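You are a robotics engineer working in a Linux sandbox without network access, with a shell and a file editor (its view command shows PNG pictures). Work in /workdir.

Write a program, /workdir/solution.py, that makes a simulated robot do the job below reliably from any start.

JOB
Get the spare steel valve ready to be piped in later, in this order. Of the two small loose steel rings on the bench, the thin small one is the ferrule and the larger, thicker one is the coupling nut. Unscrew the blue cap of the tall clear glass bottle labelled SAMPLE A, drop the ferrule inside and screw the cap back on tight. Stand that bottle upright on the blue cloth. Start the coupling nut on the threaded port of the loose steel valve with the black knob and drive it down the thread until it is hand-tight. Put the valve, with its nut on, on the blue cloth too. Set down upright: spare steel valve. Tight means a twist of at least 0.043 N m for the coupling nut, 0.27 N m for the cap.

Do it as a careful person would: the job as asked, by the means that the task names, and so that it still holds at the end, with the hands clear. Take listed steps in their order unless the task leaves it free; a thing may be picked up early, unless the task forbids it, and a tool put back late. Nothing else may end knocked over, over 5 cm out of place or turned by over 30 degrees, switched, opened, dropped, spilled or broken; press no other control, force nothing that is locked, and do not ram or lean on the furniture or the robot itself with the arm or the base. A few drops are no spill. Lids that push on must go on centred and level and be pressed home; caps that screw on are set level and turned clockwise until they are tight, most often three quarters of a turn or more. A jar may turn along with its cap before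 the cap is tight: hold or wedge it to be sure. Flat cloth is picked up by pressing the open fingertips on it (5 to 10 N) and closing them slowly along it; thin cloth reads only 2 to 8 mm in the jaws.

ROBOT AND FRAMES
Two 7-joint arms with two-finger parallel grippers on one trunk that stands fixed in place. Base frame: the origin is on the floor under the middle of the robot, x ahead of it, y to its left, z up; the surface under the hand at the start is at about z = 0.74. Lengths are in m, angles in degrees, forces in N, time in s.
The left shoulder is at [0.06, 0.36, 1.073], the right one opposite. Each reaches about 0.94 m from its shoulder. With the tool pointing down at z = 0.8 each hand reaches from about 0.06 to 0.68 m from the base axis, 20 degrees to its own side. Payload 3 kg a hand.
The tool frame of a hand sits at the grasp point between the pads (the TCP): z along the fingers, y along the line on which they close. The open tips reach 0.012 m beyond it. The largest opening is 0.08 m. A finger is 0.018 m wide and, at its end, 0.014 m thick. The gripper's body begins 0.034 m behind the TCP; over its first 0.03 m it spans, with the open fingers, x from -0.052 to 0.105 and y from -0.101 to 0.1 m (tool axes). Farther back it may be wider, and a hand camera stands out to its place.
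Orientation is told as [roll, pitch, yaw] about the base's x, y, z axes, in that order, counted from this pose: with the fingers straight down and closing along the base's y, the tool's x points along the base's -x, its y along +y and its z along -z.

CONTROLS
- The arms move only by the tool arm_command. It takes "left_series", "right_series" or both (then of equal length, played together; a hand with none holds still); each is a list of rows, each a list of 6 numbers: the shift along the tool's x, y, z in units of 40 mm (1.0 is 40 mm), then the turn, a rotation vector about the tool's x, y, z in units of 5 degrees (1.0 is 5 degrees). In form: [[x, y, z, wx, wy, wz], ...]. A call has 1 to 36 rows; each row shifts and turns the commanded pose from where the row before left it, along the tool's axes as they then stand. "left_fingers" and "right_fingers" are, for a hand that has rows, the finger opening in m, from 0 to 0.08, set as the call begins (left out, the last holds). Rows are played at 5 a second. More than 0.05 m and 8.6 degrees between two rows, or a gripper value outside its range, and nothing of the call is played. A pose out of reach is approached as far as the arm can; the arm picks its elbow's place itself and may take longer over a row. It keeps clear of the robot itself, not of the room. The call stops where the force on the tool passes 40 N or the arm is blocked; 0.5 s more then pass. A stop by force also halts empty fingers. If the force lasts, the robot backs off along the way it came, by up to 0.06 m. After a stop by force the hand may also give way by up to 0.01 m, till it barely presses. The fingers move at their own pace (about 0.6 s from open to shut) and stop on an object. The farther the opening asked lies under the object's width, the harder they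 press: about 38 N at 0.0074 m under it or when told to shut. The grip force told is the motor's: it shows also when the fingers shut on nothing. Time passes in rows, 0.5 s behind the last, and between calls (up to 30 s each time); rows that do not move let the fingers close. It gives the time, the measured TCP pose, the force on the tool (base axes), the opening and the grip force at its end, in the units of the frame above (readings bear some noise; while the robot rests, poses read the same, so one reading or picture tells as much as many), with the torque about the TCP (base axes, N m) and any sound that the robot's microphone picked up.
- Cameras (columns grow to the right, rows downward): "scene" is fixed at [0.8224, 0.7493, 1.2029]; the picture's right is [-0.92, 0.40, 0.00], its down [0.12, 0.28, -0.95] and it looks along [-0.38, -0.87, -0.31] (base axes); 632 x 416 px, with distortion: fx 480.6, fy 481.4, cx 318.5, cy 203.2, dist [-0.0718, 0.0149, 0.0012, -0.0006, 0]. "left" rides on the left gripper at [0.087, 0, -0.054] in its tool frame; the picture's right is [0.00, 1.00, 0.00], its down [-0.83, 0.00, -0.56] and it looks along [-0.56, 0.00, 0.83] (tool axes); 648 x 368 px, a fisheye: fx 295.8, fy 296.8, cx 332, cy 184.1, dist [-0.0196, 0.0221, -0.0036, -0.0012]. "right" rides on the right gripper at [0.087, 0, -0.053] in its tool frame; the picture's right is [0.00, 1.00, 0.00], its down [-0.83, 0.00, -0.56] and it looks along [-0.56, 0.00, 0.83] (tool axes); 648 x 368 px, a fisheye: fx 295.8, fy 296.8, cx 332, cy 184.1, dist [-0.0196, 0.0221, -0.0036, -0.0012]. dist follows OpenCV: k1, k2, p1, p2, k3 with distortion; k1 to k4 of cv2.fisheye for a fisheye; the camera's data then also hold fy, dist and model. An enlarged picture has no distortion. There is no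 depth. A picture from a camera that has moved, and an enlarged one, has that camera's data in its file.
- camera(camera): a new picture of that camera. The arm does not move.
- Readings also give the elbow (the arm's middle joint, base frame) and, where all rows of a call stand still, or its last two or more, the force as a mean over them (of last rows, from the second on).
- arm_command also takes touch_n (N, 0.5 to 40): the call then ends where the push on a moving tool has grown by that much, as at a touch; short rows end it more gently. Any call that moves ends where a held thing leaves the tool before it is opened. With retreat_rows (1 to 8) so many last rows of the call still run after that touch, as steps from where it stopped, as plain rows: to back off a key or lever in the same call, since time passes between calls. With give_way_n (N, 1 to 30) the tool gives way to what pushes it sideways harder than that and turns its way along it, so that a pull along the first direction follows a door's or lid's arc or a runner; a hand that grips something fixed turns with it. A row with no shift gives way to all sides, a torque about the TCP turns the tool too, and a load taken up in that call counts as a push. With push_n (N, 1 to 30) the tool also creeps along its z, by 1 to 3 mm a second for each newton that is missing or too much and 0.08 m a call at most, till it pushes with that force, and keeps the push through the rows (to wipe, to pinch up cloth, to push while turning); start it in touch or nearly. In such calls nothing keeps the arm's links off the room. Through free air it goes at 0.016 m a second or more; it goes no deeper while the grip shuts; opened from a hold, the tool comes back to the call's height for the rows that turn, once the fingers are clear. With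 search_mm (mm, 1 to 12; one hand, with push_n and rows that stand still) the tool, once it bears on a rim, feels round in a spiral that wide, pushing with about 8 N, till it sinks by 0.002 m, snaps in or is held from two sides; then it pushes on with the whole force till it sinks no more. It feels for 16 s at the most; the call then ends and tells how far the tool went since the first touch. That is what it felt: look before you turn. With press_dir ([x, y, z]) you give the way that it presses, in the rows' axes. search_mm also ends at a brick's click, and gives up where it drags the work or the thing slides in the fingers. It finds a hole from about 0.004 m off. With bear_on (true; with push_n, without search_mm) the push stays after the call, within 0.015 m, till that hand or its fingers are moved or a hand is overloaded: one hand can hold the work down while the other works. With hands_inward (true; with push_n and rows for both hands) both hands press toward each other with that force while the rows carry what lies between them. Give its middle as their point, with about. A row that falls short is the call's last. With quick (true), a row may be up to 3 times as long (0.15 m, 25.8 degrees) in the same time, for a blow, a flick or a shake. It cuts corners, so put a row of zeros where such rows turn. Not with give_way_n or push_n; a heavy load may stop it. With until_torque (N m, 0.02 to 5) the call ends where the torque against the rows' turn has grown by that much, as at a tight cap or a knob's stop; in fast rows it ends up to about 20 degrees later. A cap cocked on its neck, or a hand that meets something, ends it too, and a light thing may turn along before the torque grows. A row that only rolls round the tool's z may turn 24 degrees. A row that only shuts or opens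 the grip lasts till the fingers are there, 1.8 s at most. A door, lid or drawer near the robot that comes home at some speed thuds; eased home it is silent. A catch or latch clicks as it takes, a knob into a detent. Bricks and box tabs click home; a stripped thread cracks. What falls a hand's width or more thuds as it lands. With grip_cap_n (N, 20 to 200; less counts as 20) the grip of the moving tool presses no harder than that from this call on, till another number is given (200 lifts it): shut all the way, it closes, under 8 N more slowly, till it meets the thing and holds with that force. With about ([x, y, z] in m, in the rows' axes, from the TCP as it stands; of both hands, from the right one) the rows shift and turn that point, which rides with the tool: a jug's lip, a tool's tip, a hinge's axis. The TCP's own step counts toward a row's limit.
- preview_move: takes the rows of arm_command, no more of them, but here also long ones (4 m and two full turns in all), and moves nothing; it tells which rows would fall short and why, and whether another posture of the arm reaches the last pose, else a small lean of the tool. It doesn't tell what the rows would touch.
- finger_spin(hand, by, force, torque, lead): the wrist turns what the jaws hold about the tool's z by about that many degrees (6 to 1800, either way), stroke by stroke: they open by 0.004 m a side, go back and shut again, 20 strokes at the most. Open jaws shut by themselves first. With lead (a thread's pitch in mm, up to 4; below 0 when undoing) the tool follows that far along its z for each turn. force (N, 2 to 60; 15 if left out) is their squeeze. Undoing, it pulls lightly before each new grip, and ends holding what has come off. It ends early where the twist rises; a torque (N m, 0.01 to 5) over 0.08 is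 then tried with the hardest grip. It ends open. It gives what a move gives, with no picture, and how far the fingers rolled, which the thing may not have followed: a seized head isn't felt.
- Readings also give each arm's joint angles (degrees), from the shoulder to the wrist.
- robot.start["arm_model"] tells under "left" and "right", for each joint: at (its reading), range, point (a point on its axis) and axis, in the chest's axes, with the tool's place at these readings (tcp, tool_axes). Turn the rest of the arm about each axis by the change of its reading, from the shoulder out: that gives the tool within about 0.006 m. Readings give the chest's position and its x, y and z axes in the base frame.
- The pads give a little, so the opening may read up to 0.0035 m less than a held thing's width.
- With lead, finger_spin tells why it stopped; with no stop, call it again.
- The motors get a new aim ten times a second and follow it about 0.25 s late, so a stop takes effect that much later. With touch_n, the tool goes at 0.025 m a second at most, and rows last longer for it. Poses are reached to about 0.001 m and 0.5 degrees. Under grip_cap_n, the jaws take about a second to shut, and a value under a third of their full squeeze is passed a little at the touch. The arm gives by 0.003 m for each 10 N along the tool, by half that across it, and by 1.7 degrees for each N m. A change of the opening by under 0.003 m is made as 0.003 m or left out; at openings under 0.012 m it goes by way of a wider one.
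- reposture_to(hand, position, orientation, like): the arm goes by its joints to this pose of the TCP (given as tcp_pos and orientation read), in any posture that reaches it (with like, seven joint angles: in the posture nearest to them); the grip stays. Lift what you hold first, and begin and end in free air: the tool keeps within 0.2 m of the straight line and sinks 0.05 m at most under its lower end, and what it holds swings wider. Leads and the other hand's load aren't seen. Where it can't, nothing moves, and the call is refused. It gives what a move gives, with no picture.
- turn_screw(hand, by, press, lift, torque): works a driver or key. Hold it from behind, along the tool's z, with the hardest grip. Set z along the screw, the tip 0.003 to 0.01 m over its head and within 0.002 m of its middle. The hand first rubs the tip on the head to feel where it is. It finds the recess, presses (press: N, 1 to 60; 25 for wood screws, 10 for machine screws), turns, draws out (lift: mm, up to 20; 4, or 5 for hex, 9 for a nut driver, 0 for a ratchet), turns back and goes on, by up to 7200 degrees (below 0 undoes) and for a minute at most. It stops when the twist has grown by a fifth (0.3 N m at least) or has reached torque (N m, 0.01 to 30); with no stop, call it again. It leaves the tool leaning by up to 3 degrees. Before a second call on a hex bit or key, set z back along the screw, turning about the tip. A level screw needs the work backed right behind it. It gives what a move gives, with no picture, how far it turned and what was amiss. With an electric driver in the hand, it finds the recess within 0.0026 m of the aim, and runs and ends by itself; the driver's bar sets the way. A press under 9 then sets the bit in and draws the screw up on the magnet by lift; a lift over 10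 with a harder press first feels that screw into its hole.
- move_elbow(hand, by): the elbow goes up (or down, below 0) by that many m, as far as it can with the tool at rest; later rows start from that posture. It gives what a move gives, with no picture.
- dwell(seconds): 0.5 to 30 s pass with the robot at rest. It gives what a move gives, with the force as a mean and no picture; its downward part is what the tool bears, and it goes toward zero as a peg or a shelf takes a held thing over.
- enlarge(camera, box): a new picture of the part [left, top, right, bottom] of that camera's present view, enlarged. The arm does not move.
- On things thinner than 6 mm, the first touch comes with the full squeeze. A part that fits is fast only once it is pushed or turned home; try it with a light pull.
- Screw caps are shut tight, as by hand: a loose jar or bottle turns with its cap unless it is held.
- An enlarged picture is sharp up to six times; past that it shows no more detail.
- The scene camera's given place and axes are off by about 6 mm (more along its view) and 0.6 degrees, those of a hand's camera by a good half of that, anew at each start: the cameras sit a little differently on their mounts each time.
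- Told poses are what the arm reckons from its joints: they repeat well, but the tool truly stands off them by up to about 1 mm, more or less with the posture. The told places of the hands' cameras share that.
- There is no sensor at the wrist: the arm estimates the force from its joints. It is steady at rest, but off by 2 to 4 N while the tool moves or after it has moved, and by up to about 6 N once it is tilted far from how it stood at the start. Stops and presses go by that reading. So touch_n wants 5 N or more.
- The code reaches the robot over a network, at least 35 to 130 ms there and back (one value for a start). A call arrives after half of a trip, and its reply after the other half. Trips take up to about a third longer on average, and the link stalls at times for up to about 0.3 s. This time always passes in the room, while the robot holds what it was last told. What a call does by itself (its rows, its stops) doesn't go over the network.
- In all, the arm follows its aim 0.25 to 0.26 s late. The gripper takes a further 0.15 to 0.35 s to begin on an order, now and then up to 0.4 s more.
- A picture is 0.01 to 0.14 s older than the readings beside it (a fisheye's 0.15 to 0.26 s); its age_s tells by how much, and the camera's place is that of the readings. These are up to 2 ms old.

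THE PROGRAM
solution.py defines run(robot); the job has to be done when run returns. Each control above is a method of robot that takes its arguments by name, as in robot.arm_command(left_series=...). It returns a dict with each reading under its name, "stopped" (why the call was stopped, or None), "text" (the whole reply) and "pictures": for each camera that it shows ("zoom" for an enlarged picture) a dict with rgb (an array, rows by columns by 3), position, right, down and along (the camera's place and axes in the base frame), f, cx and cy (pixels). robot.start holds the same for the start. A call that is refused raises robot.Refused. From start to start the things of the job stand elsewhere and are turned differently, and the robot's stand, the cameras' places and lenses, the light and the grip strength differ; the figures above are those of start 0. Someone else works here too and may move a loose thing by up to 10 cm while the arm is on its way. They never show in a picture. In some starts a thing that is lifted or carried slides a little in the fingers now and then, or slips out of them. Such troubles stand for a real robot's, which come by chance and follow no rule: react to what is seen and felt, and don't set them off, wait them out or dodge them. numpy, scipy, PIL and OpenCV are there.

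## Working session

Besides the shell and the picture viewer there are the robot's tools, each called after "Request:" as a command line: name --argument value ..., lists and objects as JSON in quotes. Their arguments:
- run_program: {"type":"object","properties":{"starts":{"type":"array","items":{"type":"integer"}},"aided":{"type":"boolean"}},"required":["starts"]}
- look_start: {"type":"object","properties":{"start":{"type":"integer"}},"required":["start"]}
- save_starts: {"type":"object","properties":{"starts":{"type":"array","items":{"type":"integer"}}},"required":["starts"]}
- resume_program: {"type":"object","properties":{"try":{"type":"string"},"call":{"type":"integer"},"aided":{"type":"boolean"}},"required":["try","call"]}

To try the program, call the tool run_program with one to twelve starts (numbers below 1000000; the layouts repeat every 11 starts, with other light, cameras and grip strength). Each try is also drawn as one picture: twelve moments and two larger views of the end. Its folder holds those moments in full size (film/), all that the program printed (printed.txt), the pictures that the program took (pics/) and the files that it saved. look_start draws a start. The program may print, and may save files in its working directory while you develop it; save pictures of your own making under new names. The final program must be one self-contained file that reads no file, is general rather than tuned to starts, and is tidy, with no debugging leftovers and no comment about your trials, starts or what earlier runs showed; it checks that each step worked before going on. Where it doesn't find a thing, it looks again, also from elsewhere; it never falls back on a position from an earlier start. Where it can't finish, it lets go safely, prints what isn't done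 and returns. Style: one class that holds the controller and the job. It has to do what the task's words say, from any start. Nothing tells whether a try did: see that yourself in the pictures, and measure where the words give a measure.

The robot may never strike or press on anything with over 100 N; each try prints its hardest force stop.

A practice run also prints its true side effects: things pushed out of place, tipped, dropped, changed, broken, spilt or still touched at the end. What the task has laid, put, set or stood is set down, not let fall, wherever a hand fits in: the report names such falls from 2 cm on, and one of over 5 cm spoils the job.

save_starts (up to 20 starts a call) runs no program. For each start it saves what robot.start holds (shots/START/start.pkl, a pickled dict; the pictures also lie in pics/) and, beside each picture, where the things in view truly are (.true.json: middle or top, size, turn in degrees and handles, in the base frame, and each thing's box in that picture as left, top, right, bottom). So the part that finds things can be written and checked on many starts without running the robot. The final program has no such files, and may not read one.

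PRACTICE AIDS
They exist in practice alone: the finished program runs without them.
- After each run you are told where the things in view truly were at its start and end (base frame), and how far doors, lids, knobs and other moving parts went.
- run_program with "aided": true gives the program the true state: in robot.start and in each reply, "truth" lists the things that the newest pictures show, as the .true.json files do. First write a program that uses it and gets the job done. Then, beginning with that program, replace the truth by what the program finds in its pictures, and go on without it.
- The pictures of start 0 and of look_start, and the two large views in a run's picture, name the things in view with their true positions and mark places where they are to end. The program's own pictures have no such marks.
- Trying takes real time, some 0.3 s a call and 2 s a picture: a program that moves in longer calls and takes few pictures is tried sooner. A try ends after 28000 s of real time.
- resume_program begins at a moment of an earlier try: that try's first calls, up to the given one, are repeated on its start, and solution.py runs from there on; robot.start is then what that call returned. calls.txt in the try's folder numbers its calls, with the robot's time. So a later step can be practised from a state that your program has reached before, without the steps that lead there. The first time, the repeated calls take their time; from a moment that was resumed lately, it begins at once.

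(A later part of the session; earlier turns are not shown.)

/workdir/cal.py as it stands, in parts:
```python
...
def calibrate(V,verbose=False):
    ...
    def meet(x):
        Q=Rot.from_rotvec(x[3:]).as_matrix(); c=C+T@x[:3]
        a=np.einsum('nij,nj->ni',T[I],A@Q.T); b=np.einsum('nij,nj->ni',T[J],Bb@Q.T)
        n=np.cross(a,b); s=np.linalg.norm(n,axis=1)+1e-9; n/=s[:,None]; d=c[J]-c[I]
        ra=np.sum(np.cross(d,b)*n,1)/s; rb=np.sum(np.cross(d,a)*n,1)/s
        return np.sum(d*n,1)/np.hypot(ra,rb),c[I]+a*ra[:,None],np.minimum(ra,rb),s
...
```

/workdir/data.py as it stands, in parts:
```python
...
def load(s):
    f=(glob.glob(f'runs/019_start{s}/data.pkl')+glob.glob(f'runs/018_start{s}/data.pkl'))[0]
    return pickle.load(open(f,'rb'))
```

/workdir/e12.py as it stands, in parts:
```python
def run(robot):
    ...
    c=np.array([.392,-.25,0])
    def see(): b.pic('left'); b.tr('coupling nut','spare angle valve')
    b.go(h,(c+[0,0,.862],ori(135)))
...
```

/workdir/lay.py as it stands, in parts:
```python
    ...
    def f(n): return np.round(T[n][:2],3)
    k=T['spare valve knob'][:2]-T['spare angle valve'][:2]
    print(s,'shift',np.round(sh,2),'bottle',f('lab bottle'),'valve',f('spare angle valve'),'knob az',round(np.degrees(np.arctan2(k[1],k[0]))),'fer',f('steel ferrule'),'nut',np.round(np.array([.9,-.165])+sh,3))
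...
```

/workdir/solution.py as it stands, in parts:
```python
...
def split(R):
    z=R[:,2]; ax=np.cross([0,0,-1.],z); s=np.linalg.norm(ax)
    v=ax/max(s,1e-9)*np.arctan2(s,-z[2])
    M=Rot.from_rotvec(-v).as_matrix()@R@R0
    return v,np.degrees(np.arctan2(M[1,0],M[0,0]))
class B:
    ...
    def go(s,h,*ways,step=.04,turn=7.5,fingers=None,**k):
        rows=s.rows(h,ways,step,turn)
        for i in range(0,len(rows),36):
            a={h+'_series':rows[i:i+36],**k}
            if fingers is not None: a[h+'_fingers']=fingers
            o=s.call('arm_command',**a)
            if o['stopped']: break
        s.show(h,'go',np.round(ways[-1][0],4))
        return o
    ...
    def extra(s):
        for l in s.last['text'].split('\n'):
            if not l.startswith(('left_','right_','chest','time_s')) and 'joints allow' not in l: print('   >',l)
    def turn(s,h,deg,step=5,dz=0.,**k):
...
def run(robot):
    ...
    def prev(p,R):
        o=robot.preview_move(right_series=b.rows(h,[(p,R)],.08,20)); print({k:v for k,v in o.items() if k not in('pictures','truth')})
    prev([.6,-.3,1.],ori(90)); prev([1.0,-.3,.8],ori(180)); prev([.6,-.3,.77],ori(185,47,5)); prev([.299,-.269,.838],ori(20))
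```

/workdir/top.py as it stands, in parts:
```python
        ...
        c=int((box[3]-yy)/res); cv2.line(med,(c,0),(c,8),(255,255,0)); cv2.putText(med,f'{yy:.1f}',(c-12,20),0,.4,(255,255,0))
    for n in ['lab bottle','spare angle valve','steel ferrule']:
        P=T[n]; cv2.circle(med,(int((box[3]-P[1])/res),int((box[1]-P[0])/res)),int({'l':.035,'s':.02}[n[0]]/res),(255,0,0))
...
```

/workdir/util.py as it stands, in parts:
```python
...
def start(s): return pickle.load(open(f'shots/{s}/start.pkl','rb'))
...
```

```bash
cd /workdir; cat > brief.py <<'E'
import sys,re
for l in open(sys.argv[1]):
    l=l.rstrip()
    if 'lab bottle' in l or l.startswith('   >') or '] left ->' in l: continue
    l=re.sub(r' q \[.*','',l); l=re.sub(r'\] \[[-\d., ]+\] F',']F',l)
    print(l[:140])
E
python brief.py runs/010_start10/printed.txt | tail -32; echo; python brief.py runs/011_start10/printed.txt | head -40; python - <<'E'
import pickle
s=pickle.load(open('/workdir/shots/0/start.pkl','rb')); print([k for k in s]); p=s['pictures']['right']; print({k:v for k,v in p.items() if k!='rgb'})
E
```

```text
[45.4] right go [ 0.46  -0.092  0.876] -> [0.4597, -0.0924, 0.8762]F [-0.7, 0.7, -0.1] T [-0.23, 0.0, -0.01] w 0.0598 0.0
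[47.0] right grip 0 -> [0.4596, -0.0923, 0.8762]F [-0.7, -0.1, 0.6] T [-0.15, 0.0, 0.04] w 0.0462 36.5
[51.3] right turn -110 -> [0.4603, -0.0924, 0.8777]F [0.4, -0.8, -0.5] T [-0.07, -0.01, -0.09] w 0.0462 36.5
   T cap [0.46, -0.092, 0.87] [0.047, 0.047, 0.026] -125.0 0 [0.857, 0.883]
[53.6] right go [ 0.4603 -0.0924  0.8857] -> [0.46, -0.0928, 0.8845]F [1.2, 0.0, -6.2] T [-0.12, -0.07, 0.07] w 0.0462 37.6
   T cap [0.459, -0.092, 0.877] [0.047, 0.047, 0.026] -125.0 1 [0.863, 0.89]
[54.6] right go [ 0.4603 -0.0924  0.8777] -> [0.4603, -0.0921, 0.8813]F [-1.9, 0.1, 4.6] T [-0.13, 0.06, 0.05] w 0.0462 37.0
[56.2] right grip 0.058 -> [0.4604, -0.0921, 0.8814]F [-0.2, 0.6, 0.1] T [-0.13, -0.02, 0.09] w 0.0581 0.1
[59.8] right go [ 0.4603 -0.0924  0.8777] -> [0.4598, -0.0922, 0.8766]F [-0.8, -0.1, -0.2] T [-0.1, 0.0, 0.06] w 0.0581 0.0
[61.7] right grip 0 -> [0.4599, -0.0922, 0.8767]F [-1.0, -0.1, 0.3] T [-0.11, -0.03, 0.03] w 0.0469 36.9
[65.4] right turn -110 -> [0.4598, -0.0927, 0.8778]F [0.0, -0.7, 1.2] T [-0.14, -0.26, -0.11] w 0.0469 36.7
   T cap [0.46, -0.093, 0.876] [0.047, 0.047, 0.026] -15.0 1 [0.863, 0.89]
[67.1] right go [ 0.4598 -0.0927  0.8858] -> [0.4601, -0.0932, 0.8822]F [-0.6, -2.1, -10.9] T [-0.19, -0.22, -0.09] w 0.0469 37.5
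   T cap [0.461, -0.093, 0.88] [0.047, 0.047, 0.026] -15.0 0 [0.867, 0.894]
[68.1] right go [ 0.4598 -0.0927  0.8778] -> [0.4597, -0.0924, 0.8799]F [-1.1, -2.3, -6.5] T [-0.29, 0.06, -0.03] w 0.0469 36.7
[69.9] right grip 0.058 -> [0.4598, -0.0923, 0.8799]F [-1.7, -0.3, 0.3] T [-0.05, -0.14, -0.06] w 0.0577 0.0
[73.4] right go [ 0.4598 -0.0927  0.8778] -> [0.4594, -0.0917, 0.8801]F [-0.2, -0.2, -1.2] T [0.09, -0.03, 0.02] w 0.0577 0.0
[75.3] right grip 0 -> [0.4595, -0.092, 0.8802]F [0.5, 0.3, 0.2] T [0.06, 0.09, -0.02] w 0.0465 37.2
[79.1] right turn -110 -> [0.4597, -0.0922, 0.8815]F [-0.4, -0.9, 0.4] T [-0.07, 0.08, 0.1] w 0.0465 37.4
   T cap [0.46, -0.092, 0.877] [0.047, 0.047, 0.026] 94.0 0 [0.864, 0.89]
[80.7] right go [ 0.4597 -0.0922  0.8895] -> [0.4595, -0.0926, 0.8857]F [-0.4, -2.8, -10.4] T [-0.06, -0.13, -0.05] w 0.0465 37.0
   T cap [0.46, -0.093, 0.881] [0.047, 0.047, 0.026] 94.0 1 [0.868, 0.895]
[81.7] right go [ 0.4597 -0.0922  0.8815] -> [0.4597, -0.0917, 0.8839]F [0.4, -2.3, -6.1] T [-0.15, -0.19, -0.01] w 0.0465 37.5
[83.3] right grip 0.058 -> [0.4596, -0.0917, 0.8837]F [-0.7, 0.0, 0.4] T [0.01, -0.18, -0.03] w 0.0574 0.0
[86.9] right go [ 0.4597 -0.0922  0.8815] -> [0.4597, -0.0916, 0.8839]F [-0.6, -0.6, -0.7] T [0.03, 0.04, 0.15] w 0.0574 0.1
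[88.8] right grip 0 -> [0.4599, -0.0917, 0.884]F [-0.6, -0.5, -0.8] T [0.04, 0.03, 0.21] w 0.0469 36.6
[92.5] right turn -110 -> [0.4596, -0.0913, 0.886]F [-2.2, -2.0, 0.6] T [0.1, 0.02, -0.02] w 0.0469 37.0
   T cap [0.46, -0.092, 0.879] [0.047, 0.047, 0.026] -156.0 0 [0.865, 0.892]
[94.2] right go [ 0.4596 -0.0913  0.894 ] -> [0.4595, -0.0917, 0.8936]F [-0.1, -0.6, -0.6] T [0.08, 0.12, -0.08] w 0.0469 36.7
   T cap [0.46, -0.092, 0.886] [0.047, 0.047, 0.026] -156.0 0 [0.873, 0.9]
[96.6] right go [ 0.4596 -0.0913  0.926 ] -> [0.4598, -0.0919, 0.9257]F [-1.3, -1.0, -1.4] T [0.09, -0.07, -0.1] w 0.0469 36.3
   T cap [0.46, -0.092, 0.919] [0.047, 0.047, 0.026] -156.0 0 [0.905, 0.932]

[97.8] left go [ 0.4598 -0.0874  0.789 ] -> [0.4596, -0.0876, 0.7905]F [3.9, 0.9, 4.5] T [0.86, -0.06, -0.6] w 0.0683 35.6
[98.5] right go [ 0.46  -0.092  0.92 ] -> [0.4595, -0.0917, 0.9196]F [-1.1, 1.0, 0.8] T [-0.09, -0.08, 0.05] w 0.0469 37.0
   T cap [0.46, -0.092, 0.913] [0.047, 0.047, 0.026] -156.0 0 [0.899, 0.926]
STOP arm_command stopped in row 10 (right hand): the force on the tool changed by as much as was asked; the commanded pose now lies on the r
[101.1] right go [ 0.46  -0.092  0.87 ] -> [0.4602, -0.0915, 0.8976]F [-0.5, -0.7, 1.8] T [-0.05, 0.11, 0.01] w 0.0469 36.5
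   T cap [0.461, -0.092, 0.89] [0.047, 0.047, 0.026] -156.0 0 [0.877, 0.904]
[106.5] right turn 110 -> [0.46, -0.0913, 0.8968]F [-1.6, 0.5, 3.7] T [0.01, -0.03, 0.1] w 0.0469 37.1
   T cap [0.459, -0.092, 0.89] [0.047, 0.047, 0.026] 94.0 1 [0.877, 0.903]
[107.8] right grip 0.058 -> [0.4599, -0.0914, 0.8958]F [-0.3, 0.1, 1.2] T [0.03, -0.06, 0.11] w 0.0581 0.1
[111.3] right go [ 0.46   -0.092   0.8968] -> [0.4604, -0.0914, 0.8972]F [-0.5, 0.8, -1.1] T [-0.1, -0.12, -0.04] w 0.0581 0.1
[113.2] right grip 0 -> [0.4608, -0.0917, 0.8974]F [1.0, 1.5, -0.6] T [-0.04, -0.1, 0.03] w 0.0451 36.3
[118.2] right turn 110 -> [0.4598, -0.0927, 0.8954]F [-3.6, -2.5, 4.0] T [-0.25, -0.28, 0.13] w 0.0451 36.6
   T cap [0.462, -0.091, 0.873] [0.047, 0.047, 0.026] -11.0 1 [0.859, 0.886]
[120.4] right grip 0.058 -> [0.4589, -0.093, 0.8957]F [-1.2, -0.1, -0.4] T [0.01, -0.02, 0.13] w 0.0581 0.0
[124.0] right go [ 0.46   -0.092   0.8954] -> [0.4613, -0.0904, 0.8938]F [-0.8, -0.7, 0.1] T [-0.03, -0.03, -0.12] w 0.0581 0.0
[125.7] right grip 0 -> [0.4611, -0.0906, 0.8938]F [-2.2, -0.4, 1.0] T [-0.07, -0.14, 0.01] w 0.0451 36.7
[130.7] right turn 110 -> [0.4619, -0.0916, 0.8921]F [-1.8, -1.4, 5.0] T [-0.62, -0.15, -0.03] w 0.0448 36.5
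   T cap [0.462, -0.092, 0.872] [0.047, 0.047, 0.026] -121.0 1 [0.858, 0.885]
[132.8] right grip 0.058 -> [0.4617, -0.0922, 0.8924]F [-0.9, 0.7, 0.4] T [-0.1, -0.07, -0.12] w 0.0577 0.1
[136.4] right go [ 0.46   -0.092   0.8921] -> [0.4595, -0.0904, 0.8897]F [-0.6, -0.9, 0.6] T [0.18, -0.04, 0.04] w 0.0577 0.1
[138.2] right grip 0 -> [0.4593, -0.0905, 0.8898]F [-0.8, -1.3, 0.2] T [0.16, -0.01, 0.04] w 0.0455 36.5
[143.3] right turn 110 -> [0.462, -0.0912, 0.8881]F [3.2, -3.6, 5.6] T [-0.27, -0.36, -0.02] w 0.0455 37.2
   T cap [0.46, -0.092, 0.87] [0.047, 0.047, 0.026] 129.0 1 [0.857, 0.884]
[145.7] right grip 0.058 -> [0.4624, -0.0916, 0.8886]F [0.4, -1.0, 0.9] T [0.18, 0.06, -0.25] w 0.0584 0.0
[149.2] right go [ 0.46   -0.092   0.8881] -> [0.4568, -0.0907, 0.8858]F [-0.5, -0.7, 0.4] T [0.12, 0.12, -0.13] w 0.0584 0.2
[151.3] right grip 0 -> [0.4571, -0.0905, 0.886]F [-0.2, -1.0, 0.7] T [0.09, 0.1, -0.15] w 0.0458 37.1
STOP arm_command stopped in row 19 (right hand): the torque grew by the amount asked; the commanded pose is now the measured one
[158.3] right turn 110 -> [0.46, -0.0905, 0.8844]F [0.5, 0.5, -0.1] T [-0.12, -0.07, 0.04] w 0.0458 36.9
   T cap [0.457, -0.094, 0.869] [0.047, 0.047, 0.026] 42.0 1 [0.856, 0.883]
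[159.3] right turn 2 -> [0.4596, -0.0906, 0.8843]F [0.0, -0.8, -0.7] T [0.03, 0.02, 0.35] w 0.0458 37.0
[160.3] right turn 2 -> [0.4598, -0.0907, 0.8843]F [0.0, -0.9, 0.5] T [0.1, 0.03, 0.33] w 0.0458 37.0
[161.3] right turn 2 -> [0.4598, -0.0908, 0.8843]F [-1.2, -0.8, 0.5] T [0.08, -0.08, 0.23] w 0.0458 37.7
   T cap [0.457, -0.094, 0.869] [0.047, 0.047, 0.026] 37.0 1 [0.856, 0.883]
[162.5] right grip 0.058 -> [0.4598, -0.0908, 0.8843]F [-1.3, -0.6, 0.6] T [0.0, -0.03, -0.14] w 0.0577 0.1
   T cap [0.457, -0.094, 0.869] [0.047, 0.047, 0.026] 37.0 1 [0.856, 0.883]
['stopped', 'text', 'time_s', 'left_tcp_pos', 'left_orientation', 'left_wrist_force', 'left_torque', 'left_grip_width', 'left_gripper_force', 'left_joint angles', 'left_elbow', 'right_tcp_pos', 'right_orientation', 'right_wrist_force', 'right_torque', 'right_grip_width', 'right_gripper_force', 'right_joint angles', 'right_elbow', 'chest position', 'chest axes', 'pictures', 'arm_model']
{'position': array([ 0.3789, -0.3495,  1.1994]), 'right': array([-8.e-04,  1.e+00, -1.e-03]), 'down': array([0.8259, 0.0012, 0.5638]), 'along': array([ 5.638e-01, -4.000e-04, -8.259e-01]), 'f': 295.8, 'cx': 332.0, 'cy': 184.1, 'fy': 296.8, 'dist': array([-0.0196,  0.0221, -0.0036, -0.0012]), 'model': 'fisheye', 'age_s': 0.181}
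```

```bash
cd /workdir; mkdir -p old; mv e[0-9]*.py t[1-4].py old/ 2>/dev/null; cat > main.py <<'E'
"""Seals the ferrule in the sample bottle, fits the coupling nut to the valve, and stands both on the cloth.

The right hand looks, carries and turns; the left hand steadies the bottle or the valve from the side.
Parts are recognised by their round edges, in pictures warped to a plan view at the height of each edge.
Lengths are in m, angles in degrees.
"""
import itertools
from types import SimpleNamespace

import cv2
import numpy as np
from scipy import ndimage
from scipy.optimize import least_squares
from scipy.spatial.transform import Rotation

BENCH = 0.74
UP = np.array([0.0, 0.0, 1.0])
FINGERS_DOWN = np.diag([-1.0, 1.0, -1.0])
SHOULDERS = {"left": np.array([0.06, 0.36, 1.073]), "right": np.array([0.06, -0.36, 1.073])}
LEFT_REST = np.array([0.35, 0.45, 1.15])
TRAVEL_HEIGHT = 0.99
HOVER = 0.07
WIDE_OPEN = 0.08

# The bench map: a grid in x and y, and the heights at which free room is worked out.
CELL = 0.004
MAP_X = np.arange(0.18, 1.08, CELL)
MAP_Y = np.arange(-0.76, 0.48, CELL)
MAP_SPOTS = np.stack(np.meshgrid(MAP_X, MAP_Y, [BENCH], indexing="ij"), -1)[:, :, 0]
LAYER = 0.008
LAYERS = BENCH + LAYER * np.arange(42)

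# Poses of the right hand from which the whole bench is seen: x, y, z, yaw, lean.
SURVEY = [(0.44, -0.46, 1.05, 0, 28), (0.44, -0.20, 1.05, 10, 28), (0.42, 0.06, 1.07, 30, 28),
          (0.50, -0.10, 1.04, 90, 20), (0.50, -0.36, 1.04, 90, 20), (0.60, -0.45, 1.10, 170, 30),
          (0.60, -0.20, 1.10, 180, 30), (0.60, 0.05, 1.10, 200, 30), (0.74, -0.10, 1.06, 195, 34),
          (0.76, -0.34, 1.06, 180, 34)]

# The gripper behind its fingers, as boxes in the tool frame: two opposite corners each.
HAND_BOXES = [((-0.03, -0.11, -0.113), (0.03, 0.11, -0.037)), ((0.03, -0.015, -0.09), (0.113, 0.015, -0.042)),
              ((-0.053, -0.03, -0.087), (-0.03, 0.03, -0.048)), ((-0.04, -0.06, -0.29), (0.04, 0.045, -0.13))]

# Round edges that show from above: radius and height over the bench.
CAPPED_EDGES = [(0.0234, 0.141)]
MOUTH_EDGES = [(0.015, 0.136), (0.02, 0.136)]
CAP_EDGES = [(0.0234, 0.025)]
FERRULE_EDGES = [(0.0072, 0.005), (0.0124, 0.005)]
NUT_EDGES = [(0.0084, 0.015), (0.0164, 0.015)]
PORT_EDGES = [(0.008, 0.1), (0.0135, 0.1), (0.0235, 0.053)]
FITTED_EDGES = [(0.0084, 0.102), (0.0164, 0.102), (0.0235, 0.053)]


class ValveJob:
    """The controller of both arms, and the job. A step that goes wrong raises RuntimeError and is tried anew."""

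    def __init__(self, robot):
        self.robot = robot
        self.state = dict(robot.start)
        # match: the least edge score that counts as seen; grip: the TCP's height over the part's foot;
        # width: what the jaws read on it; spot: where its foot was last seen.
        self.bottle = SimpleNamespace(name="bottle", edges=CAPPED_EDGES, match=0.42, radius=0.036, height=0.142,
                                      grip=0.134, width=0.047, spot=None)
        self.cap = SimpleNamespace(name="cap", edges=CAP_EDGES, match=0.42, radius=0.024, height=0.026,
                                   grip=0.018, width=0.047, spot=None)
        self.ferrule = SimpleNamespace(name="ferrule", edges=FERRULE_EDGES, match=0.36, radius=0.013, height=0.008,
                                       grip=0.0135, width=0.024, spot=None)
        self.nut = SimpleNamespace(name="nut", edges=NUT_EDGES, match=0.45, radius=0.017, height=0.015,
                                   grip=0.015, width=0.032, spot=None)
        self.valve = SimpleNamespace(name="valve", edges=PORT_EDGES, match=0.2, radius=0.066, height=0.1,
                                     grip=0.098, width=0.026, spot=None)
        self.parts = [self.bottle, self.cap, self.ferrule, self.nut, self.valve]
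        self.held = None        # the part in the right hand
        self.grasp = None       # the pose in which it was taken
        self.steadied = None    # the part in the left hand
        self.side_hold = None   # how the left hand got there
        self.mount_error = np.zeros(6)
        self.lens = self.view_from(robot.start["pictures"]["right"])
        self.unblocked = self.past_the_hand(self.lens)
        self.hand_points = np.vstack([self.box_points(*corners) for corners in HAND_BOXES])
        self.views = []
        self.relief = self.bare = self.cloth = self.room = None

    # ------------------------------------------------------------------ geometry

    @staticmethod
    def toward(heading):
        return np.array([np.cos(np.radians(heading)), np.sin(np.radians(heading)), 0.0])

    @staticmethod
    def wrapped(angle, middle=0.0):
        return (angle - middle + 180) % 360 - 180 + middle

    @staticmethod
    def apart(first, second):
        """Distance in plan."""
        return np.linalg.norm((first - second)[..., :2], axis=-1)

    @staticmethod
    def bearing(position, hand="right"):
        """The heading of a position as seen from a shoulder."""
        offset = position - SHOULDERS[hand]
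        return np.degrees(np.arctan2(offset[1], offset[0]))

    @staticmethod
    def orient(yaw, lean=0.0):
        """Tool axes for a yaw, with the fingers swung about their closing line toward the camera's side."""
        return Rotation.from_euler("yz", [lean, yaw], degrees=True).as_matrix() @ FINGERS_DOWN

    def swing_and_yaw(self, position, axes, hand="right"):
        """Splits tool axes into a swing off the vertical and a yaw, counted within the wrist's range."""
        hinge = np.cross(-UP, axes[:, 2])
        size = np.linalg.norm(hinge)
        swing = hinge / max(size, 1e-9) * np.arctan2(size, -axes[2, 2])
        upright = Rotation.from_rotvec(-swing).as_matrix() @ axes @ FINGERS_DOWN
        middle = self.bearing(position) + 45 if hand == "right" else 0.0
        return swing, self.wrapped(np.degrees(np.arctan2(upright[1, 0], upright[0, 0])), middle)

    @staticmethod
    def wrist(position, axes, hand="right"):
        """The middle of the wrist's pitch joint, and the way from the tool's axis to it."""
        flange = position - 0.207 * axes[:, 2]
        inward = SHOULDERS[hand] - flange
        inward -= inward @ axes[:, 2] * axes[:, 2]
        inward /= np.linalg.norm(inward)
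        return flange + 0.088 * inward, inward

    def stretch(self, position, axes, hand="right"):
        """Distance from the shoulder to the wrist; the arm spans from 0.225 to 0.719."""
        return np.linalg.norm(self.wrist(position, axes, hand)[0] - SHOULDERS[hand])

    def strain(self, position, axes):
        """A cost that grows as the right arm comes near to folding up or stretching out."""
        stretch = self.stretch(position, axes)
        return max(0.0, (0.26 - stretch) / 0.025, (stretch - 0.712) / 0.012) ** 2

    @staticmethod
    def box_points(low, high):
        ticks = [np.linspace(a, b, int(abs(b - a) / 0.025) + 2) for a, b in zip(low, high)]
        return np.array(list(itertools.product(*ticks)))

    def hand_shape(self, position, axes, opening, hand="right"):
        """Points that outline the fingers, the gripper and the wrist in a pose."""
        fingers = [(x, side * (opening / 2 + thickness), z) for x in (-0.009, 0.009) for side in (-1, 1)
                   for thickness, z in ((0.014, 0.012), (0.02, -0.01), (0.028, -0.03))]
        middle, inward = self.wrist(position, axes, hand)
        across = np.cross(axes[:, 2], inward) * (1 if hand == "right" else -1)
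        housing = self.box_points((-0.045, -0.056, -0.045), (0.045, 0.13, 0.045))
        return np.vstack([position + np.vstack([fingers, self.hand_points]) @ axes.T,
                          middle + housing @ np.array([inward, across, axes[:, 2]])])

    def part_shape(self, part, foot):
        return foot + part.radius * np.array([self.toward(angle) for angle in range(0, 360, 20)])

    @staticmethod
    def opening_for(part):
        return min(WIDE_OPEN, part.width + 0.028)

    # ------------------------------------------------------------------ arms

    def call(self, control, **arguments):
        reply = getattr(self.robot, control)(**arguments)
        self.state.update(reply)
        return reply

    def pose(self, hand="right"):
        turn = Rotation.from_euler("xyz", self.state[hand + "_orientation"], degrees=True)
        return np.array(self.state[hand + "_tcp_pos"], float), turn.as_matrix() @ FINGERS_DOWN

    def yaw(self):
        return self.swing_and_yaw(*self.pose())[1]

    def rows(self, hand, poses, step, turn):
        """The rows that lead from where the hand stands through these poses."""
        position, axes = self.pose(hand)
        rows = []
        for goal, goal_axes in poses:
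            start = position
            swing, yaw = self.swing_and_yaw(position, axes, hand)
            goal_swing, goal_yaw = self.swing_and_yaw(goal, goal_axes, hand)
            angle = abs(goal_yaw - yaw) + np.degrees(np.linalg.norm(goal_swing - swing))
            count = max(1, int(np.ceil(max(np.linalg.norm(goal - start) / step, angle / turn))))
            for share in np.arange(1, count + 1) / count:
                next_position = start + share * (goal - start)
                next_axes = (Rotation.from_rotvec(swing + share * (goal_swing - swing)).as_matrix()
                             @ self.orient(yaw + share * (goal_yaw - yaw)))
                spin = Rotation.from_matrix(axes.T @ next_axes).as_rotvec(degrees=True)
                rows.append([*(axes.T @ (next_position - position) / 0.04).tolist(), *(spin / 5).tolist()])
                position, axes = next_position, next_axes
        return rows

    def play(self, hand, rows, opening=None, **options):
        """Plays rows; gives the reason if they were stopped."""
        if opening is not None:
            options[hand + "_fingers"] = opening
        for first in range(0, len(rows), 36):
            stopped = self.call("arm_command", **{hand + "_series": rows[first:first + 36]}, **options)["stopped"]
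            if stopped:
                return stopped
        return None

    def move(self, *poses, hand="right", step=0.04, **options):
        return self.play(hand, self.rows(hand, poses, step, 7.5), **options)

    def go(self, *poses, hand="right", **options):
        """A move that has to arrive."""
        for way in (poses, poses[-1:]):
            stopped = self.move(*way, hand=hand, **options)
            if stopped:
                raise RuntimeError(f"the {hand} hand was held up ({stopped})")
            if np.linalg.norm(self.pose(hand)[0] - poses[-1][0]) < 0.004:
                return
        raise RuntimeError(f"the {hand} hand fell short")

    def reaches(self, *poses, hand="right"):
        rows = self.rows(hand, poses, 0.1, 25)
        return "fall short" not in self.robot.preview_move(**{hand + "_series": rows[:36]})["text"]

    def grip(self, opening, hand="right", **options):
        self.play(hand, [[0.0] * 6] * 3, opening, **options)
        return self.state[hand + "_grip_width"]

    def holds(self, part):
        return abs(self.state["right_grip_width"] - part.width) < 0.005

    def touch_down(self, lowest):
        """Lowers the right hand gently toward a pose; gives the height at which it bears on something, or None."""
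        return self.pose()[0][2] if self.move(lowest, step=0.002, touch_n=5) else None

    def twist(self, angle, rise=0.0, pace=6.0, **options):
        """Turns the right hand clockwise; gives the reason of a stop and how far it got."""
        count = int(np.ceil(abs(angle) / pace))
        before = self.yaw()
        stopped = self.play("right", [[0.0, 0.0, -rise / count / 0.04, 0.0, 0.0, angle / count / 5]] * count,
                            **options)
        return stopped, before - self.yaw()

    def aloft(self, position):
        """The place above a position from which the right hand travels freely."""
        radius = np.clip(self.apart(position, SHOULDERS["right"]), 0.38, 0.76 if position[2] > 1.0 else 0.72)
        above = SHOULDERS["right"] + radius * self.toward(self.bearing(position))
        above[2] = max(position[2], TRAVEL_HEIGHT)
        return above

    def way_to(self, position, axes):
        here, present = self.pose()
        return [(self.aloft(here), present), (self.aloft(position), axes), (position, axes)]

    # ------------------------------------------------------------------ pictures

    def view_from(self, picture):
        """A picture of the right hand's camera, with the camera's told place in the tool frame."""
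        position, axes = self.pose()
        return SimpleNamespace(
            rgb=picture["rgb"], position=position, axes=axes, mount=(picture["position"] - position) @ axes,
            aim=axes.T @ np.array([picture["right"], picture["down"], picture["along"]], float).T,
            focus=np.array([picture["f"], picture.get("fy", picture["f"])]),
            centre=np.array([picture["cx"], picture["cy"]]),
            fisheye=picture["dist"] if picture.get("model") == "fisheye" else None)

    def camera_pose(self, view, error=None):
        error = self.mount_error if error is None else error
        return (view.position + view.axes @ (view.mount + error[:3]),
                view.axes @ Rotation.from_rotvec(error[3:]).as_matrix() @ view.aim)

    @staticmethod
    def bulge(view, angle):
        return np.polyval([*view.fisheye[::-1], 1.0], angle ** 2)

    def pixels(self, view, points):
        place, axes = self.camera_pose(view)
        seen = ((points - place) @ axes).astype(np.float32)
        if view.fisheye is None:
            scale = 1 / np.maximum(seen[..., 2], 1e-6)
        else:
            off_axis = np.hypot(seen[..., 0], seen[..., 1]) + 1e-9
            angle = np.minimum(np.arctan2(off_axis, seen[..., 2]), 1.5)
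            scale = angle * self.bulge(view, angle) / off_axis
        return (seen[..., :2] * scale[..., None] * view.focus + view.centre).astype(np.float32)

    def rays(self, view, pixels):
        """Directions of a fisheye picture's pixels, in the camera's axes."""
        flat = (pixels - view.centre) / view.focus
        angle = radius = np.linalg.norm(flat, axis=-1, keepdims=True) + 1e-9
        for _ in range(10):
            angle = radius / self.bulge(view, angle)
        return np.concatenate([flat / radius * np.sin(angle), np.cos(angle)], -1)

    def past_the_hand(self, view):
        """The pixels of a wide picture that the open gripper leaves free."""
        pixels = np.dstack(np.mgrid[:view.rgb.shape[0], :view.rgb.shape[1]][::-1])
        rays = self.rays(view, pixels) @ view.aim.T
        hit = view.mount + rays * (0.02 - view.mount[0]) / np.minimum(rays[..., :1], -1e-6)
        fingers = (hit[..., 2] < 0.028) & (abs(hit[..., 1]) > 0.026) & (abs(hit[..., 1]) < 0.085)
        rim = np.linalg.norm(pixels - view.centre, axis=-1) > 305
        return (~(fingers | (hit[..., 2] < -0.018) | rim)).astype(np.uint8)

    def wide_view(self):
        self.call("dwell", seconds=0.5)
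        return self.view_from(self.call("camera", camera="right")["pictures"]["right"])

    def close_view(self, point, reach):
        """An enlarged picture of what lies within reach of a point."""
        self.call("dwell", seconds=0.5)
        self.lens.position, self.lens.axes = self.pose()
        size = np.array(self.lens.rgb.shape[1::-1])
        distance = np.linalg.norm(point - self.camera_pose(self.lens)[0])
        half = int(min(self.lens.focus[0] * reach / distance, size[1] / 2 - 1))
        middle = np.clip(self.pixels(self.lens, point), half, size - half).astype(int)
        box = [*(middle - half).tolist(), *(middle + half).tolist()]
        return self.view_from(self.call("enlarge", camera="right", box=box)["pictures"]["zoom"])

    def plan_view(self, view, spots, height, image=None):
        """Warps a picture onto a grid of spots, at a height over the bench."""
        image = view.rgb if image is None else image
        return cv2.remap(image, self.pixels(view, spots + height * UP), None, cv2.INTER_LINEAR)

    @staticmethod
    def patch(middle, reach, cell):
        ticks = np.arange(-reach, reach + cell / 2, cell)
        return np.stack(np.meshgrid(middle[0] + ticks, middle[1] + ticks, [BENCH], indexing="ij"), -1)[:, :, 0]

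    def calibrate(self, views):
        """Finds how the camera sits on its mount, so that the rays of matching features meet."""
        sift = cv2.SIFT_create(2000, contrastThreshold=0.015)
        features = []
        for view in views:
            points, codes = sift.detectAndCompute(cv2.cvtColor(view.rgb, cv2.COLOR_RGB2GRAY), self.unblocked)
            features.append((self.rays(view, np.array([point.pt for point in points]) - 0.25), codes))
        pairs = []
        for i, j in itertools.combinations(range(len(views)), 2):
            for best, second in cv2.BFMatcher().knnMatch(features[i][1], features[j][1], 2):
                if best.distance < 0.8 * second.distance:
                    pairs.append((i, j, features[i][0][best.queryIdx], features[j][0][best.trainIdx]))
        first, second, first_rays, second_rays = map(np.array, zip(*pairs))

        def meeting(error):
            places, axes = map(np.array, zip(*[self.camera_pose(view, error) for view in views]))
            a = np.einsum("nij,nj->ni", axes[first], first_rays)
            b = np.einsum("nij,nj->ni", axes[second], second_rays)
            base, normal = places[second] - places[first], np.cross(a, b)
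            spread = np.linalg.norm(normal, axis=1) + 1e-9
            normal /= spread[:, None]
            ranges = np.array([np.sum(np.cross(base, ray) * normal, 1) / spread for ray in (b, a)])
            height = places[first, 2] + a[:, 2] * ranges[0]
            plausible = (ranges.min(0) > 0.15) & (ranges.min(0) < 0.9) & (spread > 0.1) & (abs(height - 0.85) < 0.15)
            return np.sum(base * normal, 1) / (np.hypot(*ranges) + 1e-9), plausible

        error = np.zeros(6)
        for gate, scale in ((0.03, 0.005), (0.008, 0.002), (0.005, 0.0015)):
            miss, used = meeting(error)
            used &= abs(miss) < gate
            if used.sum() < 100:
                raise RuntimeError("the pictures show too little to set up the camera")
            error = least_squares(lambda e: np.r_[meeting(e)[0][used], 0.3 * e[:3], 0.15 * e[3:]], error,
                                  loss="cauchy", f_scale=scale, x_scale=0.01).x
        self.mount_error = error

    # ------------------------------------------------------------------ finding parts

    def edge_score(self, view, edges, spots, blur):
        """For each spot, how evenly all of these round edges show about it."""
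        cell = spots[1, 0, 0] - spots[0, 0, 0]
        fields, scores = {}, []
        for radius, height in edges:
            if height not in fields:
                shade = np.log(self.plan_view(view, spots, height).astype(np.float32) + 15)
                shade = cv2.GaussianBlur(shade, (0, 0), blur)
                gx, gy = cv2.Sobel(shade, -1, 1, 0) / 8, cv2.Sobel(shade, -1, 0, 1) / 8
                power = (gx * gx + gy * gy).sum(2) + 0.0022
                fields[height] = (gx * gx - gy * gy).sum(2) / power, (2 * gx * gy).sum(2) / power
            size = int(radius / cell) + 4
            y, x = np.mgrid[-size:size + 1, -size:size + 1]
            angle = np.arctan2(y, x)
            ring = np.exp(-((np.hypot(x, y) - radius / cell) / 0.99) ** 2)
            sectors = []
            for middle in np.radians(np.arange(0, 360, 60)):
                weight = ring * np.exp(8 * np.cos(angle - middle))
                weight /= weight.sum()
                sectors.append(sum(cv2.filter2D(field, -1, (weight * wave(2 * angle)).astype(np.float32))
                                   for field, wave in zip(fields[height], (np.cos, np.sin))))
            scores.append(np.mean(sectors, 0) - 0.7 * np.std(sectors, 0))
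        return (np.mean(scores, 0) + np.min(scores, 0)) / 2

    def candidates(self, part, views, middle, reach):
        """The likeliest spots of a part in a square about middle, best first."""
        spots = self.patch(middle, reach, 0.001 if part.edges[-1][0] < 0.02 else 0.0015)
        best = np.zeros((2 if len(views) < 6 else 3, *spots.shape[:2]), np.float32)
        for view in views:
            best = np.sort([*best, self.edge_score(view, part.edges, spots, 0.7)], 0)[1:]
        score = best.mean(0)
        score[self.apart(spots, SHOULDERS["right"]) > 0.93] = 0
        for other in self.parts:
            if other is not part and other.spot is not None:
                score[self.apart(spots, other.spot) < 0.015] = 0
        found = []
        for _ in range(3):
            peak = np.unravel_index(score.argmax(), score.shape)
            if score[peak] > 0.3 * part.match:
                found.append(spots[peak].copy())
            score[self.apart(spots, spots[peak]) < 0.025] = 0
        return found

    def sighting(self, part, guess):
        """The exact spot of a part near a guess, as seen from where the hand is; None if it is not there."""
        view = self.close_view(guess + np.mean([height for _, height in part.edges]) * UP, 0.06)
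        spots = self.patch(guess, 0.05, 0.0005)
        score = self.edge_score(view, part.edges, spots, 1.0) * (self.apart(spots, guess) < 0.025)
        peak = np.unravel_index(score.argmax(), score.shape)
        spot = spots[peak]
        if score[peak] < part.match:
            return None
        if part is self.ferrule:
            as_nut = self.edge_score(view, self.nut.edges, spots, 1.0)[self.apart(spots, spot) < 0.01].max()
            if as_nut > score[peak]:
                return None
        weight = np.maximum(score - 0.7 * score[peak], 0) * (self.apart(spots, spot) < 0.002)
        return np.tensordot(weight, spots, 2) / weight.sum()

    def views_from(self, poses):
        views = []
        for position, axes in poses:
            way = self.way_to(position, axes)
            if self.reaches(*way) and not self.move(*way, opening=WIDE_OPEN):
                views.append(self.wide_view())
        if not views:
            raise RuntimeError("no place to look from is in reach")
        return views

    def survey_views(self):
        return self.views_from([(np.array(pose[:3]), self.orient(*pose[3:])) for pose in SURVEY])

    def views_about(self, spot, turns=(20, 100, 180)):
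        """Pictures straight down on a spot, with the hand on different sides."""
        return self.views_from([(self.aloft(spot), self.orient(self.bearing(spot) + turn, 30)) for turn in turns])

    def guesses(self, part):
        """Spots at which to try for a part: where it was, then from new looks near there, then all over."""
        last = part.spot
        if last is not None:
            yield last
            yield from self.candidates(part, self.views_about(last), last, 0.2)
        yield from self.candidates(part, self.survey_views(), np.array([0.62, -0.18]), 0.44)

    def knob_heading(self):
        """Which way the valve's knob points, by the green collar next to it."""
        spot = self.valve.spot
        self.go(*self.way_to(self.aloft(spot), self.orient(self.bearing(spot) + 45, 30)))
        spots = self.patch(spot, 0.06, 0.001)
        red, green, blue = self.plan_view(self.close_view(spot + 0.03 * UP, 0.09), spots, 0.035).astype(float).T
        greenness = ((green - red) / (green + red + 20) * (green > 0.85 * blue)).T
        greenness = cv2.GaussianBlur(greenness, (0, 0), 3) * (abs(self.apart(spots, spot) - 0.042) < 0.01)
        offset = spots[np.unravel_index(greenness.argmax(), greenness.shape)] - spot
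        return np.degrees(np.arctan2(offset[1], offset[0]))

    # ------------------------------------------------------------------ the bench map

    def top_view(self, views):
        """The bench's colours from above, and which cells were seen."""
        stack = np.array([self.plan_view(view, MAP_SPOTS, 0.0) for view in views], float)
        seen = np.array([self.plan_view(view, MAP_SPOTS, 0.0, self.unblocked) > 0 for view in views])
        top = np.ma.median(np.ma.array(stack, mask=np.repeat(~seen[..., None], 3, -1)), 0)
        return top.filled(0.0), seen.any(0)

    def map_cloth(self, views):
        """Maps how far each cell lies inside the blue cloth (below 0: outside it)."""
        top, seen = self.top_view(views)
        blueness = (top[..., 2] + 10) / (top[..., 0] + 10)
        blue = (blueness > 1.22 * np.median(blueness[seen])) & (top[..., 1] > np.median(top[seen, 1]))
        labels, _ = ndimage.label(ndimage.binary_opening(blue, iterations=3))
        sizes = np.bincount(labels.ravel(), minlength=2)[1:]
        if sizes.max() * CELL ** 2 < 0.015:
            raise RuntimeError("the blue cloth is not to be seen")
        outline = cv2.convexHull(cv2.findNonZero((labels == sizes.argmax() + 1).astype(np.uint8)))
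        cloth = cv2.fillConvexPoly(np.zeros(labels.shape, np.uint8), outline, 1)
        self.cloth = CELL * (ndimage.distance_transform_edt(cloth) - ndimage.distance_transform_edt(1 - cloth))

    def cloth_middle(self):
        return MAP_SPOTS[self.cloth > 0].mean(0)

    def map_bare(self, views):
        """Maps how far each cell lies from anything that is not bare bench."""
        top, seen = self.top_view(views)
        brightness = top.max(2)
        bare = seen & (brightness < 1.3 * np.median(brightness[seen]) + 45) & (self.cloth < 0)
        self.bare = CELL * ndimage.distance_transform_edt(ndimage.binary_closing(bare, iterations=1))

    def map_relief(self, views):
        """Maps the height of what stands on the bench: the level at which the pictures agree best."""
        shades = [np.dstack([cv2.GaussianBlur(np.log(cv2.cvtColor(view.rgb, cv2.COLOR_RGB2GRAY) + np.float32(15)),
                                              (0, 0), 1.0), self.unblocked.astype(np.float32)]) for view in views]
        heights = LAYER * np.arange(27)
        costs, exposure = [], None
        for height in heights:
            plans = np.array([self.plan_view(view, MAP_SPOTS, height, shade) for view, shade in zip(views, shades)])
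            shade, seen = plans[..., 0], ndimage.minimum_filter(plans[..., 1] > 0.99, (1, 3, 3))
            if exposure is None:
                mean = (shade * seen).sum(0) / np.maximum(seen.sum(0), 1)
                exposure = np.float32([np.median((one - mean)[mask]) for one, mask in zip(shade, seen)])
            shade = shade - exposure[:, None, None]
            slope = np.array(np.gradient(shade, axis=(1, 2)))
            slope /= np.sqrt((slope ** 2).sum(0) + 0.03 ** 2)
            total, count = np.zeros(shade.shape[1:], np.float32), 2
            for i, j in itertools.combinations(range(len(views)), 2):
                both = seen[i] & seen[j]
                agreement = (slope[:, i] * slope[:, j] - 0.3 * (slope[:, i] - slope[:, j]) ** 2).sum(0)
                total += both * (agreement + 0.25 - np.minimum(abs(shade[i] - shade[j]), 0.6) / 1.2)
                count = count + both
            costs.append(0.6 * min(height, 0.05) - cv2.GaussianBlur(total / count, (0, 0), 1.5))
        smoothed = 0
        for axis, direction in itertools.product((1, 2), (1, -1)):
            run = np.moveaxis(np.array(costs), axis, 0)[::direction]
            for line in range(1, len(run)):
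                before = run[line - 1] - run[line - 1].min(0)
                run[line] += np.minimum(np.minimum(before, ndimage.minimum_filter1d(before, 3, 0) + 0.45), 3.0)
            smoothed = smoothed + np.moveaxis(run[::direction], 0, axis)
        relief = ndimage.grey_opening(heights[smoothed.argmin(0)], (5, 5))
        for part in (self.bottle, self.valve):
            if part.spot is not None:
                relief[self.apart(MAP_SPOTS, part.spot) < 0.06] = 0
        labels, _ = ndimage.label(relief > 0.02)
        solid = np.bincount(labels.ravel()) * CELL ** 2 > 0.002
        self.relief = relief * (solid[labels] & (labels > 0))

    @staticmethod
    def cells(points):
        return (np.clip(np.rint((points[..., 0] - MAP_X[0]) / CELL).astype(int), 0, len(MAP_X) - 1),
                np.clip(np.rint((points[..., 1] - MAP_Y[0]) / CELL).astype(int), 0, len(MAP_Y) - 1))

    def map_room(self, *ignored):
        """Maps, layer by layer, the distance to the relief, the other parts and the steadying hand."""
        tops = self.relief.copy()
        for part in self.parts:
            if part.spot is not None and not any(part is other for other in ignored):
                covered = self.apart(MAP_SPOTS, part.spot) < part.radius
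                tops[covered] = np.maximum(tops[covered], part.height)
        if self.steadied:
            points = self.hand_shape(*self.pose("left"), self.state["left_grip_width"], "left")
            np.maximum.at(tops, self.cells(points), points[:, 2] - BENCH)
        self.room = np.array([CELL * cv2.distanceTransform(
            ((tops == 0) | (BENCH + tops + 0.008 < level)).astype(np.uint8), cv2.DIST_L2, 5) for level in LAYERS])

    def crowding(self, points, wanted=0.04):
        """A cost from 0, where the points have the wanted room about them, to 1, where they touch something."""
        layers = np.clip(((points[..., 2] - BENCH) / LAYER).astype(int), 0, len(LAYERS) - 1)
        room = self.room[(layers, *self.cells(points))].min(-1)
        return np.maximum(1 - room / wanted, 0) ** 2

    # ------------------------------------------------------------------ picking up and setting down

    def plan_grasp(self, part, spot, turn):
        """The roomiest grasp in reach, with a yaw near turn off the arm's bearing; leaned only if it must be."""
        self.map_room(part)
        bearing = self.bearing(spot)
        upright = [(angle, 0, 0.0) for angle in range(-105, 196, 15)]
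        leaned = [(angle, lean, 0.0) for angle in (-30, -15, 0, 15, 30, 150, 165, 180, 195)
                  for lean in (8, 14, 20, 26, 33, 40, 47)]
        outstretched = [(180, 47, short) for short in np.arange(0.002, part.radius - 0.002, 0.001)]
        options = []
        for angle, lean, short in upright + leaned + outstretched:
            axes = self.orient(bearing + angle, lean)
            position = spot + part.grip * UP - short * self.toward(bearing)
            hover = position - HOVER * axes[:, 2]
            if self.stretch(position, axes) > 0.719:
                continue
            crowding = max(self.crowding(self.hand_shape(place, axes, self.opening_for(part)))
                           for place in (position, hover, (hover + self.aloft(hover)) / 2))
            cost = (2 * crowding + self.strain(position, axes) + abs(angle - turn) / 1500
                    + (0.15 + lean / 200 if lean else 0) + 30 * short)
            options.append((cost, SimpleNamespace(position=position, axes=axes, lean=lean, short=short)))
        for _, grasp in sorted(options, key=lambda option: option[0])[:10]:
            if self.reaches(*self.way_to(grasp.position - HOVER * grasp.axes[:, 2], grasp.axes),
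                            (grasp.position + 0.002 * UP, grasp.axes)):
                return grasp
        return None

    def hover_over(self, part, turn=90):
        """Finds a part and leaves the open hand over it; gives the grasp."""
        for guess in self.guesses(part):
            for _ in range(3):
                grasp = self.plan_grasp(part, guess, turn)
                if grasp is None:
                    break
                self.go(*self.way_to(grasp.position - HOVER * grasp.axes[:, 2], grasp.axes), opening=WIDE_OPEN)
                spot = self.sighting(part, guess)
                if spot is None:
                    break
                part.spot = spot
                if self.apart(spot, guess) < (0.001 if grasp.short else 0.006):
                    grasp.position += spot - guess
                    return grasp
                guess = spot
        raise RuntimeError(f"the {part.name} is not to be found within reach")

    def pick(self, part, turn=90):
        grasp = self.hover_over(part, turn)
        position, axes = grasp.position, grasp.axes
        self.go((position - 0.03 * axes[:, 2], axes), (position + 0.006 * UP, axes), step=0.01, touch_n=8,
                opening=self.opening_for(part))
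        if part.grip < 0.016:
            bench = self.touch_down((position - 0.006 * UP, axes))
            if bench is None or bench > position[2] + 0.004:
                raise RuntimeError(f"the fingers did not come down beside the {part.name}")
            position[2] = bench + 0.0015
        self.go((position, axes), step=0.004)
        self.grip(0.0, grip_cap_n=20 if grasp.short else 200)
        if not self.holds(part):
            raise RuntimeError(f"the jaws missed the {part.name}")
        grasp.position = self.pose()[0]
        self.held, self.grasp = part, grasp

    def route(self, goal, yaw, bend):
        """Poses that take the held part on a curve to a goal, as low as is clear, and what they cost."""
        part, grasp = self.held, self.grasp
        start, first_yaw = self.pose()[0], self.yaw()
        middle = (start + goal) / 2 + bend * np.cross(UP, goal - start)
        length = self.apart(start, middle) + self.apart(middle, goal)
        count = int(max(length / 0.015, abs(yaw - first_yaw) / 5)) + 3
        lifts = np.arange(0.012, 0.22, LAYER)
        places, axes, heights, cost = [], [], [], length
        for share in np.linspace(0, 1, count):
            place = (1 - share) ** 2 * start + 2 * share * (1 - share) * middle + share ** 2 * goal
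            place[2] = BENCH + part.grip
            axes.append(self.orient(first_yaw + share * (yaw - first_yaw), grasp.lean))
            points = np.vstack([self.hand_shape(place, axes[-1], part.width),
                                self.part_shape(part, place - part.grip * UP)])
            costs = self.crowding(points + lifts[:, None, None] * UP, 0.025) + 3 * lifts
            cost += (4 * costs.min() + self.strain(place, axes[-1])) / count
            places.append(place)
            heights.append(place[2] + lifts[costs.argmin()])
        heights[0], heights[-1] = max(heights[0], start[2]), max(heights[-1], goal[2])
        for index, place in enumerate(places):
            place[2] = np.max(heights - 0.02 * abs(np.arange(count) - index))
        return cost, list(zip(places, axes))

    def carry(self, goal, yaw):
        """Takes the held part to a TCP position."""
        part = self.held
        self.map_room(part)
        yaw = self.wrapped(yaw, self.bearing(goal) + 45)
        _, poses = min((self.route(goal, yaw, bend) for bend in (0, -0.4, 0.4, -0.8, 0.8, -1.3, 1.3)),
                       key=lambda route: route[0])
        self.go(poses[0], step=0.005)
        self.go(*poses[1:], (goal, poses[-1][1]), step=0.02)
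        if not self.holds(part):
            raise RuntimeError(f"the {part.name} slipped out of the fingers")

    def plan_place(self, unwanted, turns=range(-90, 181, 30)):
        """A spot and a yaw at which to set the held part down, given a map of how unwanted each cell is."""
        part = self.held
        self.map_room(part)
        spots, costs = MAP_SPOTS[::3, ::3].reshape(-1, 3), unwanted[::3, ::3].ravel()
        options = []
        for index in np.argsort(costs)[:400]:
            spot = spots[index]
            position = spot + part.grip * UP
            cost = costs[index] + 2 * self.crowding(self.part_shape(part, spot), 0.03)
            for turn in turns:
                yaw = self.bearing(spot) + turn
                axes = self.orient(yaw, self.grasp.lean)
                crowding = self.crowding(self.hand_shape(position, axes, self.opening_for(part)))
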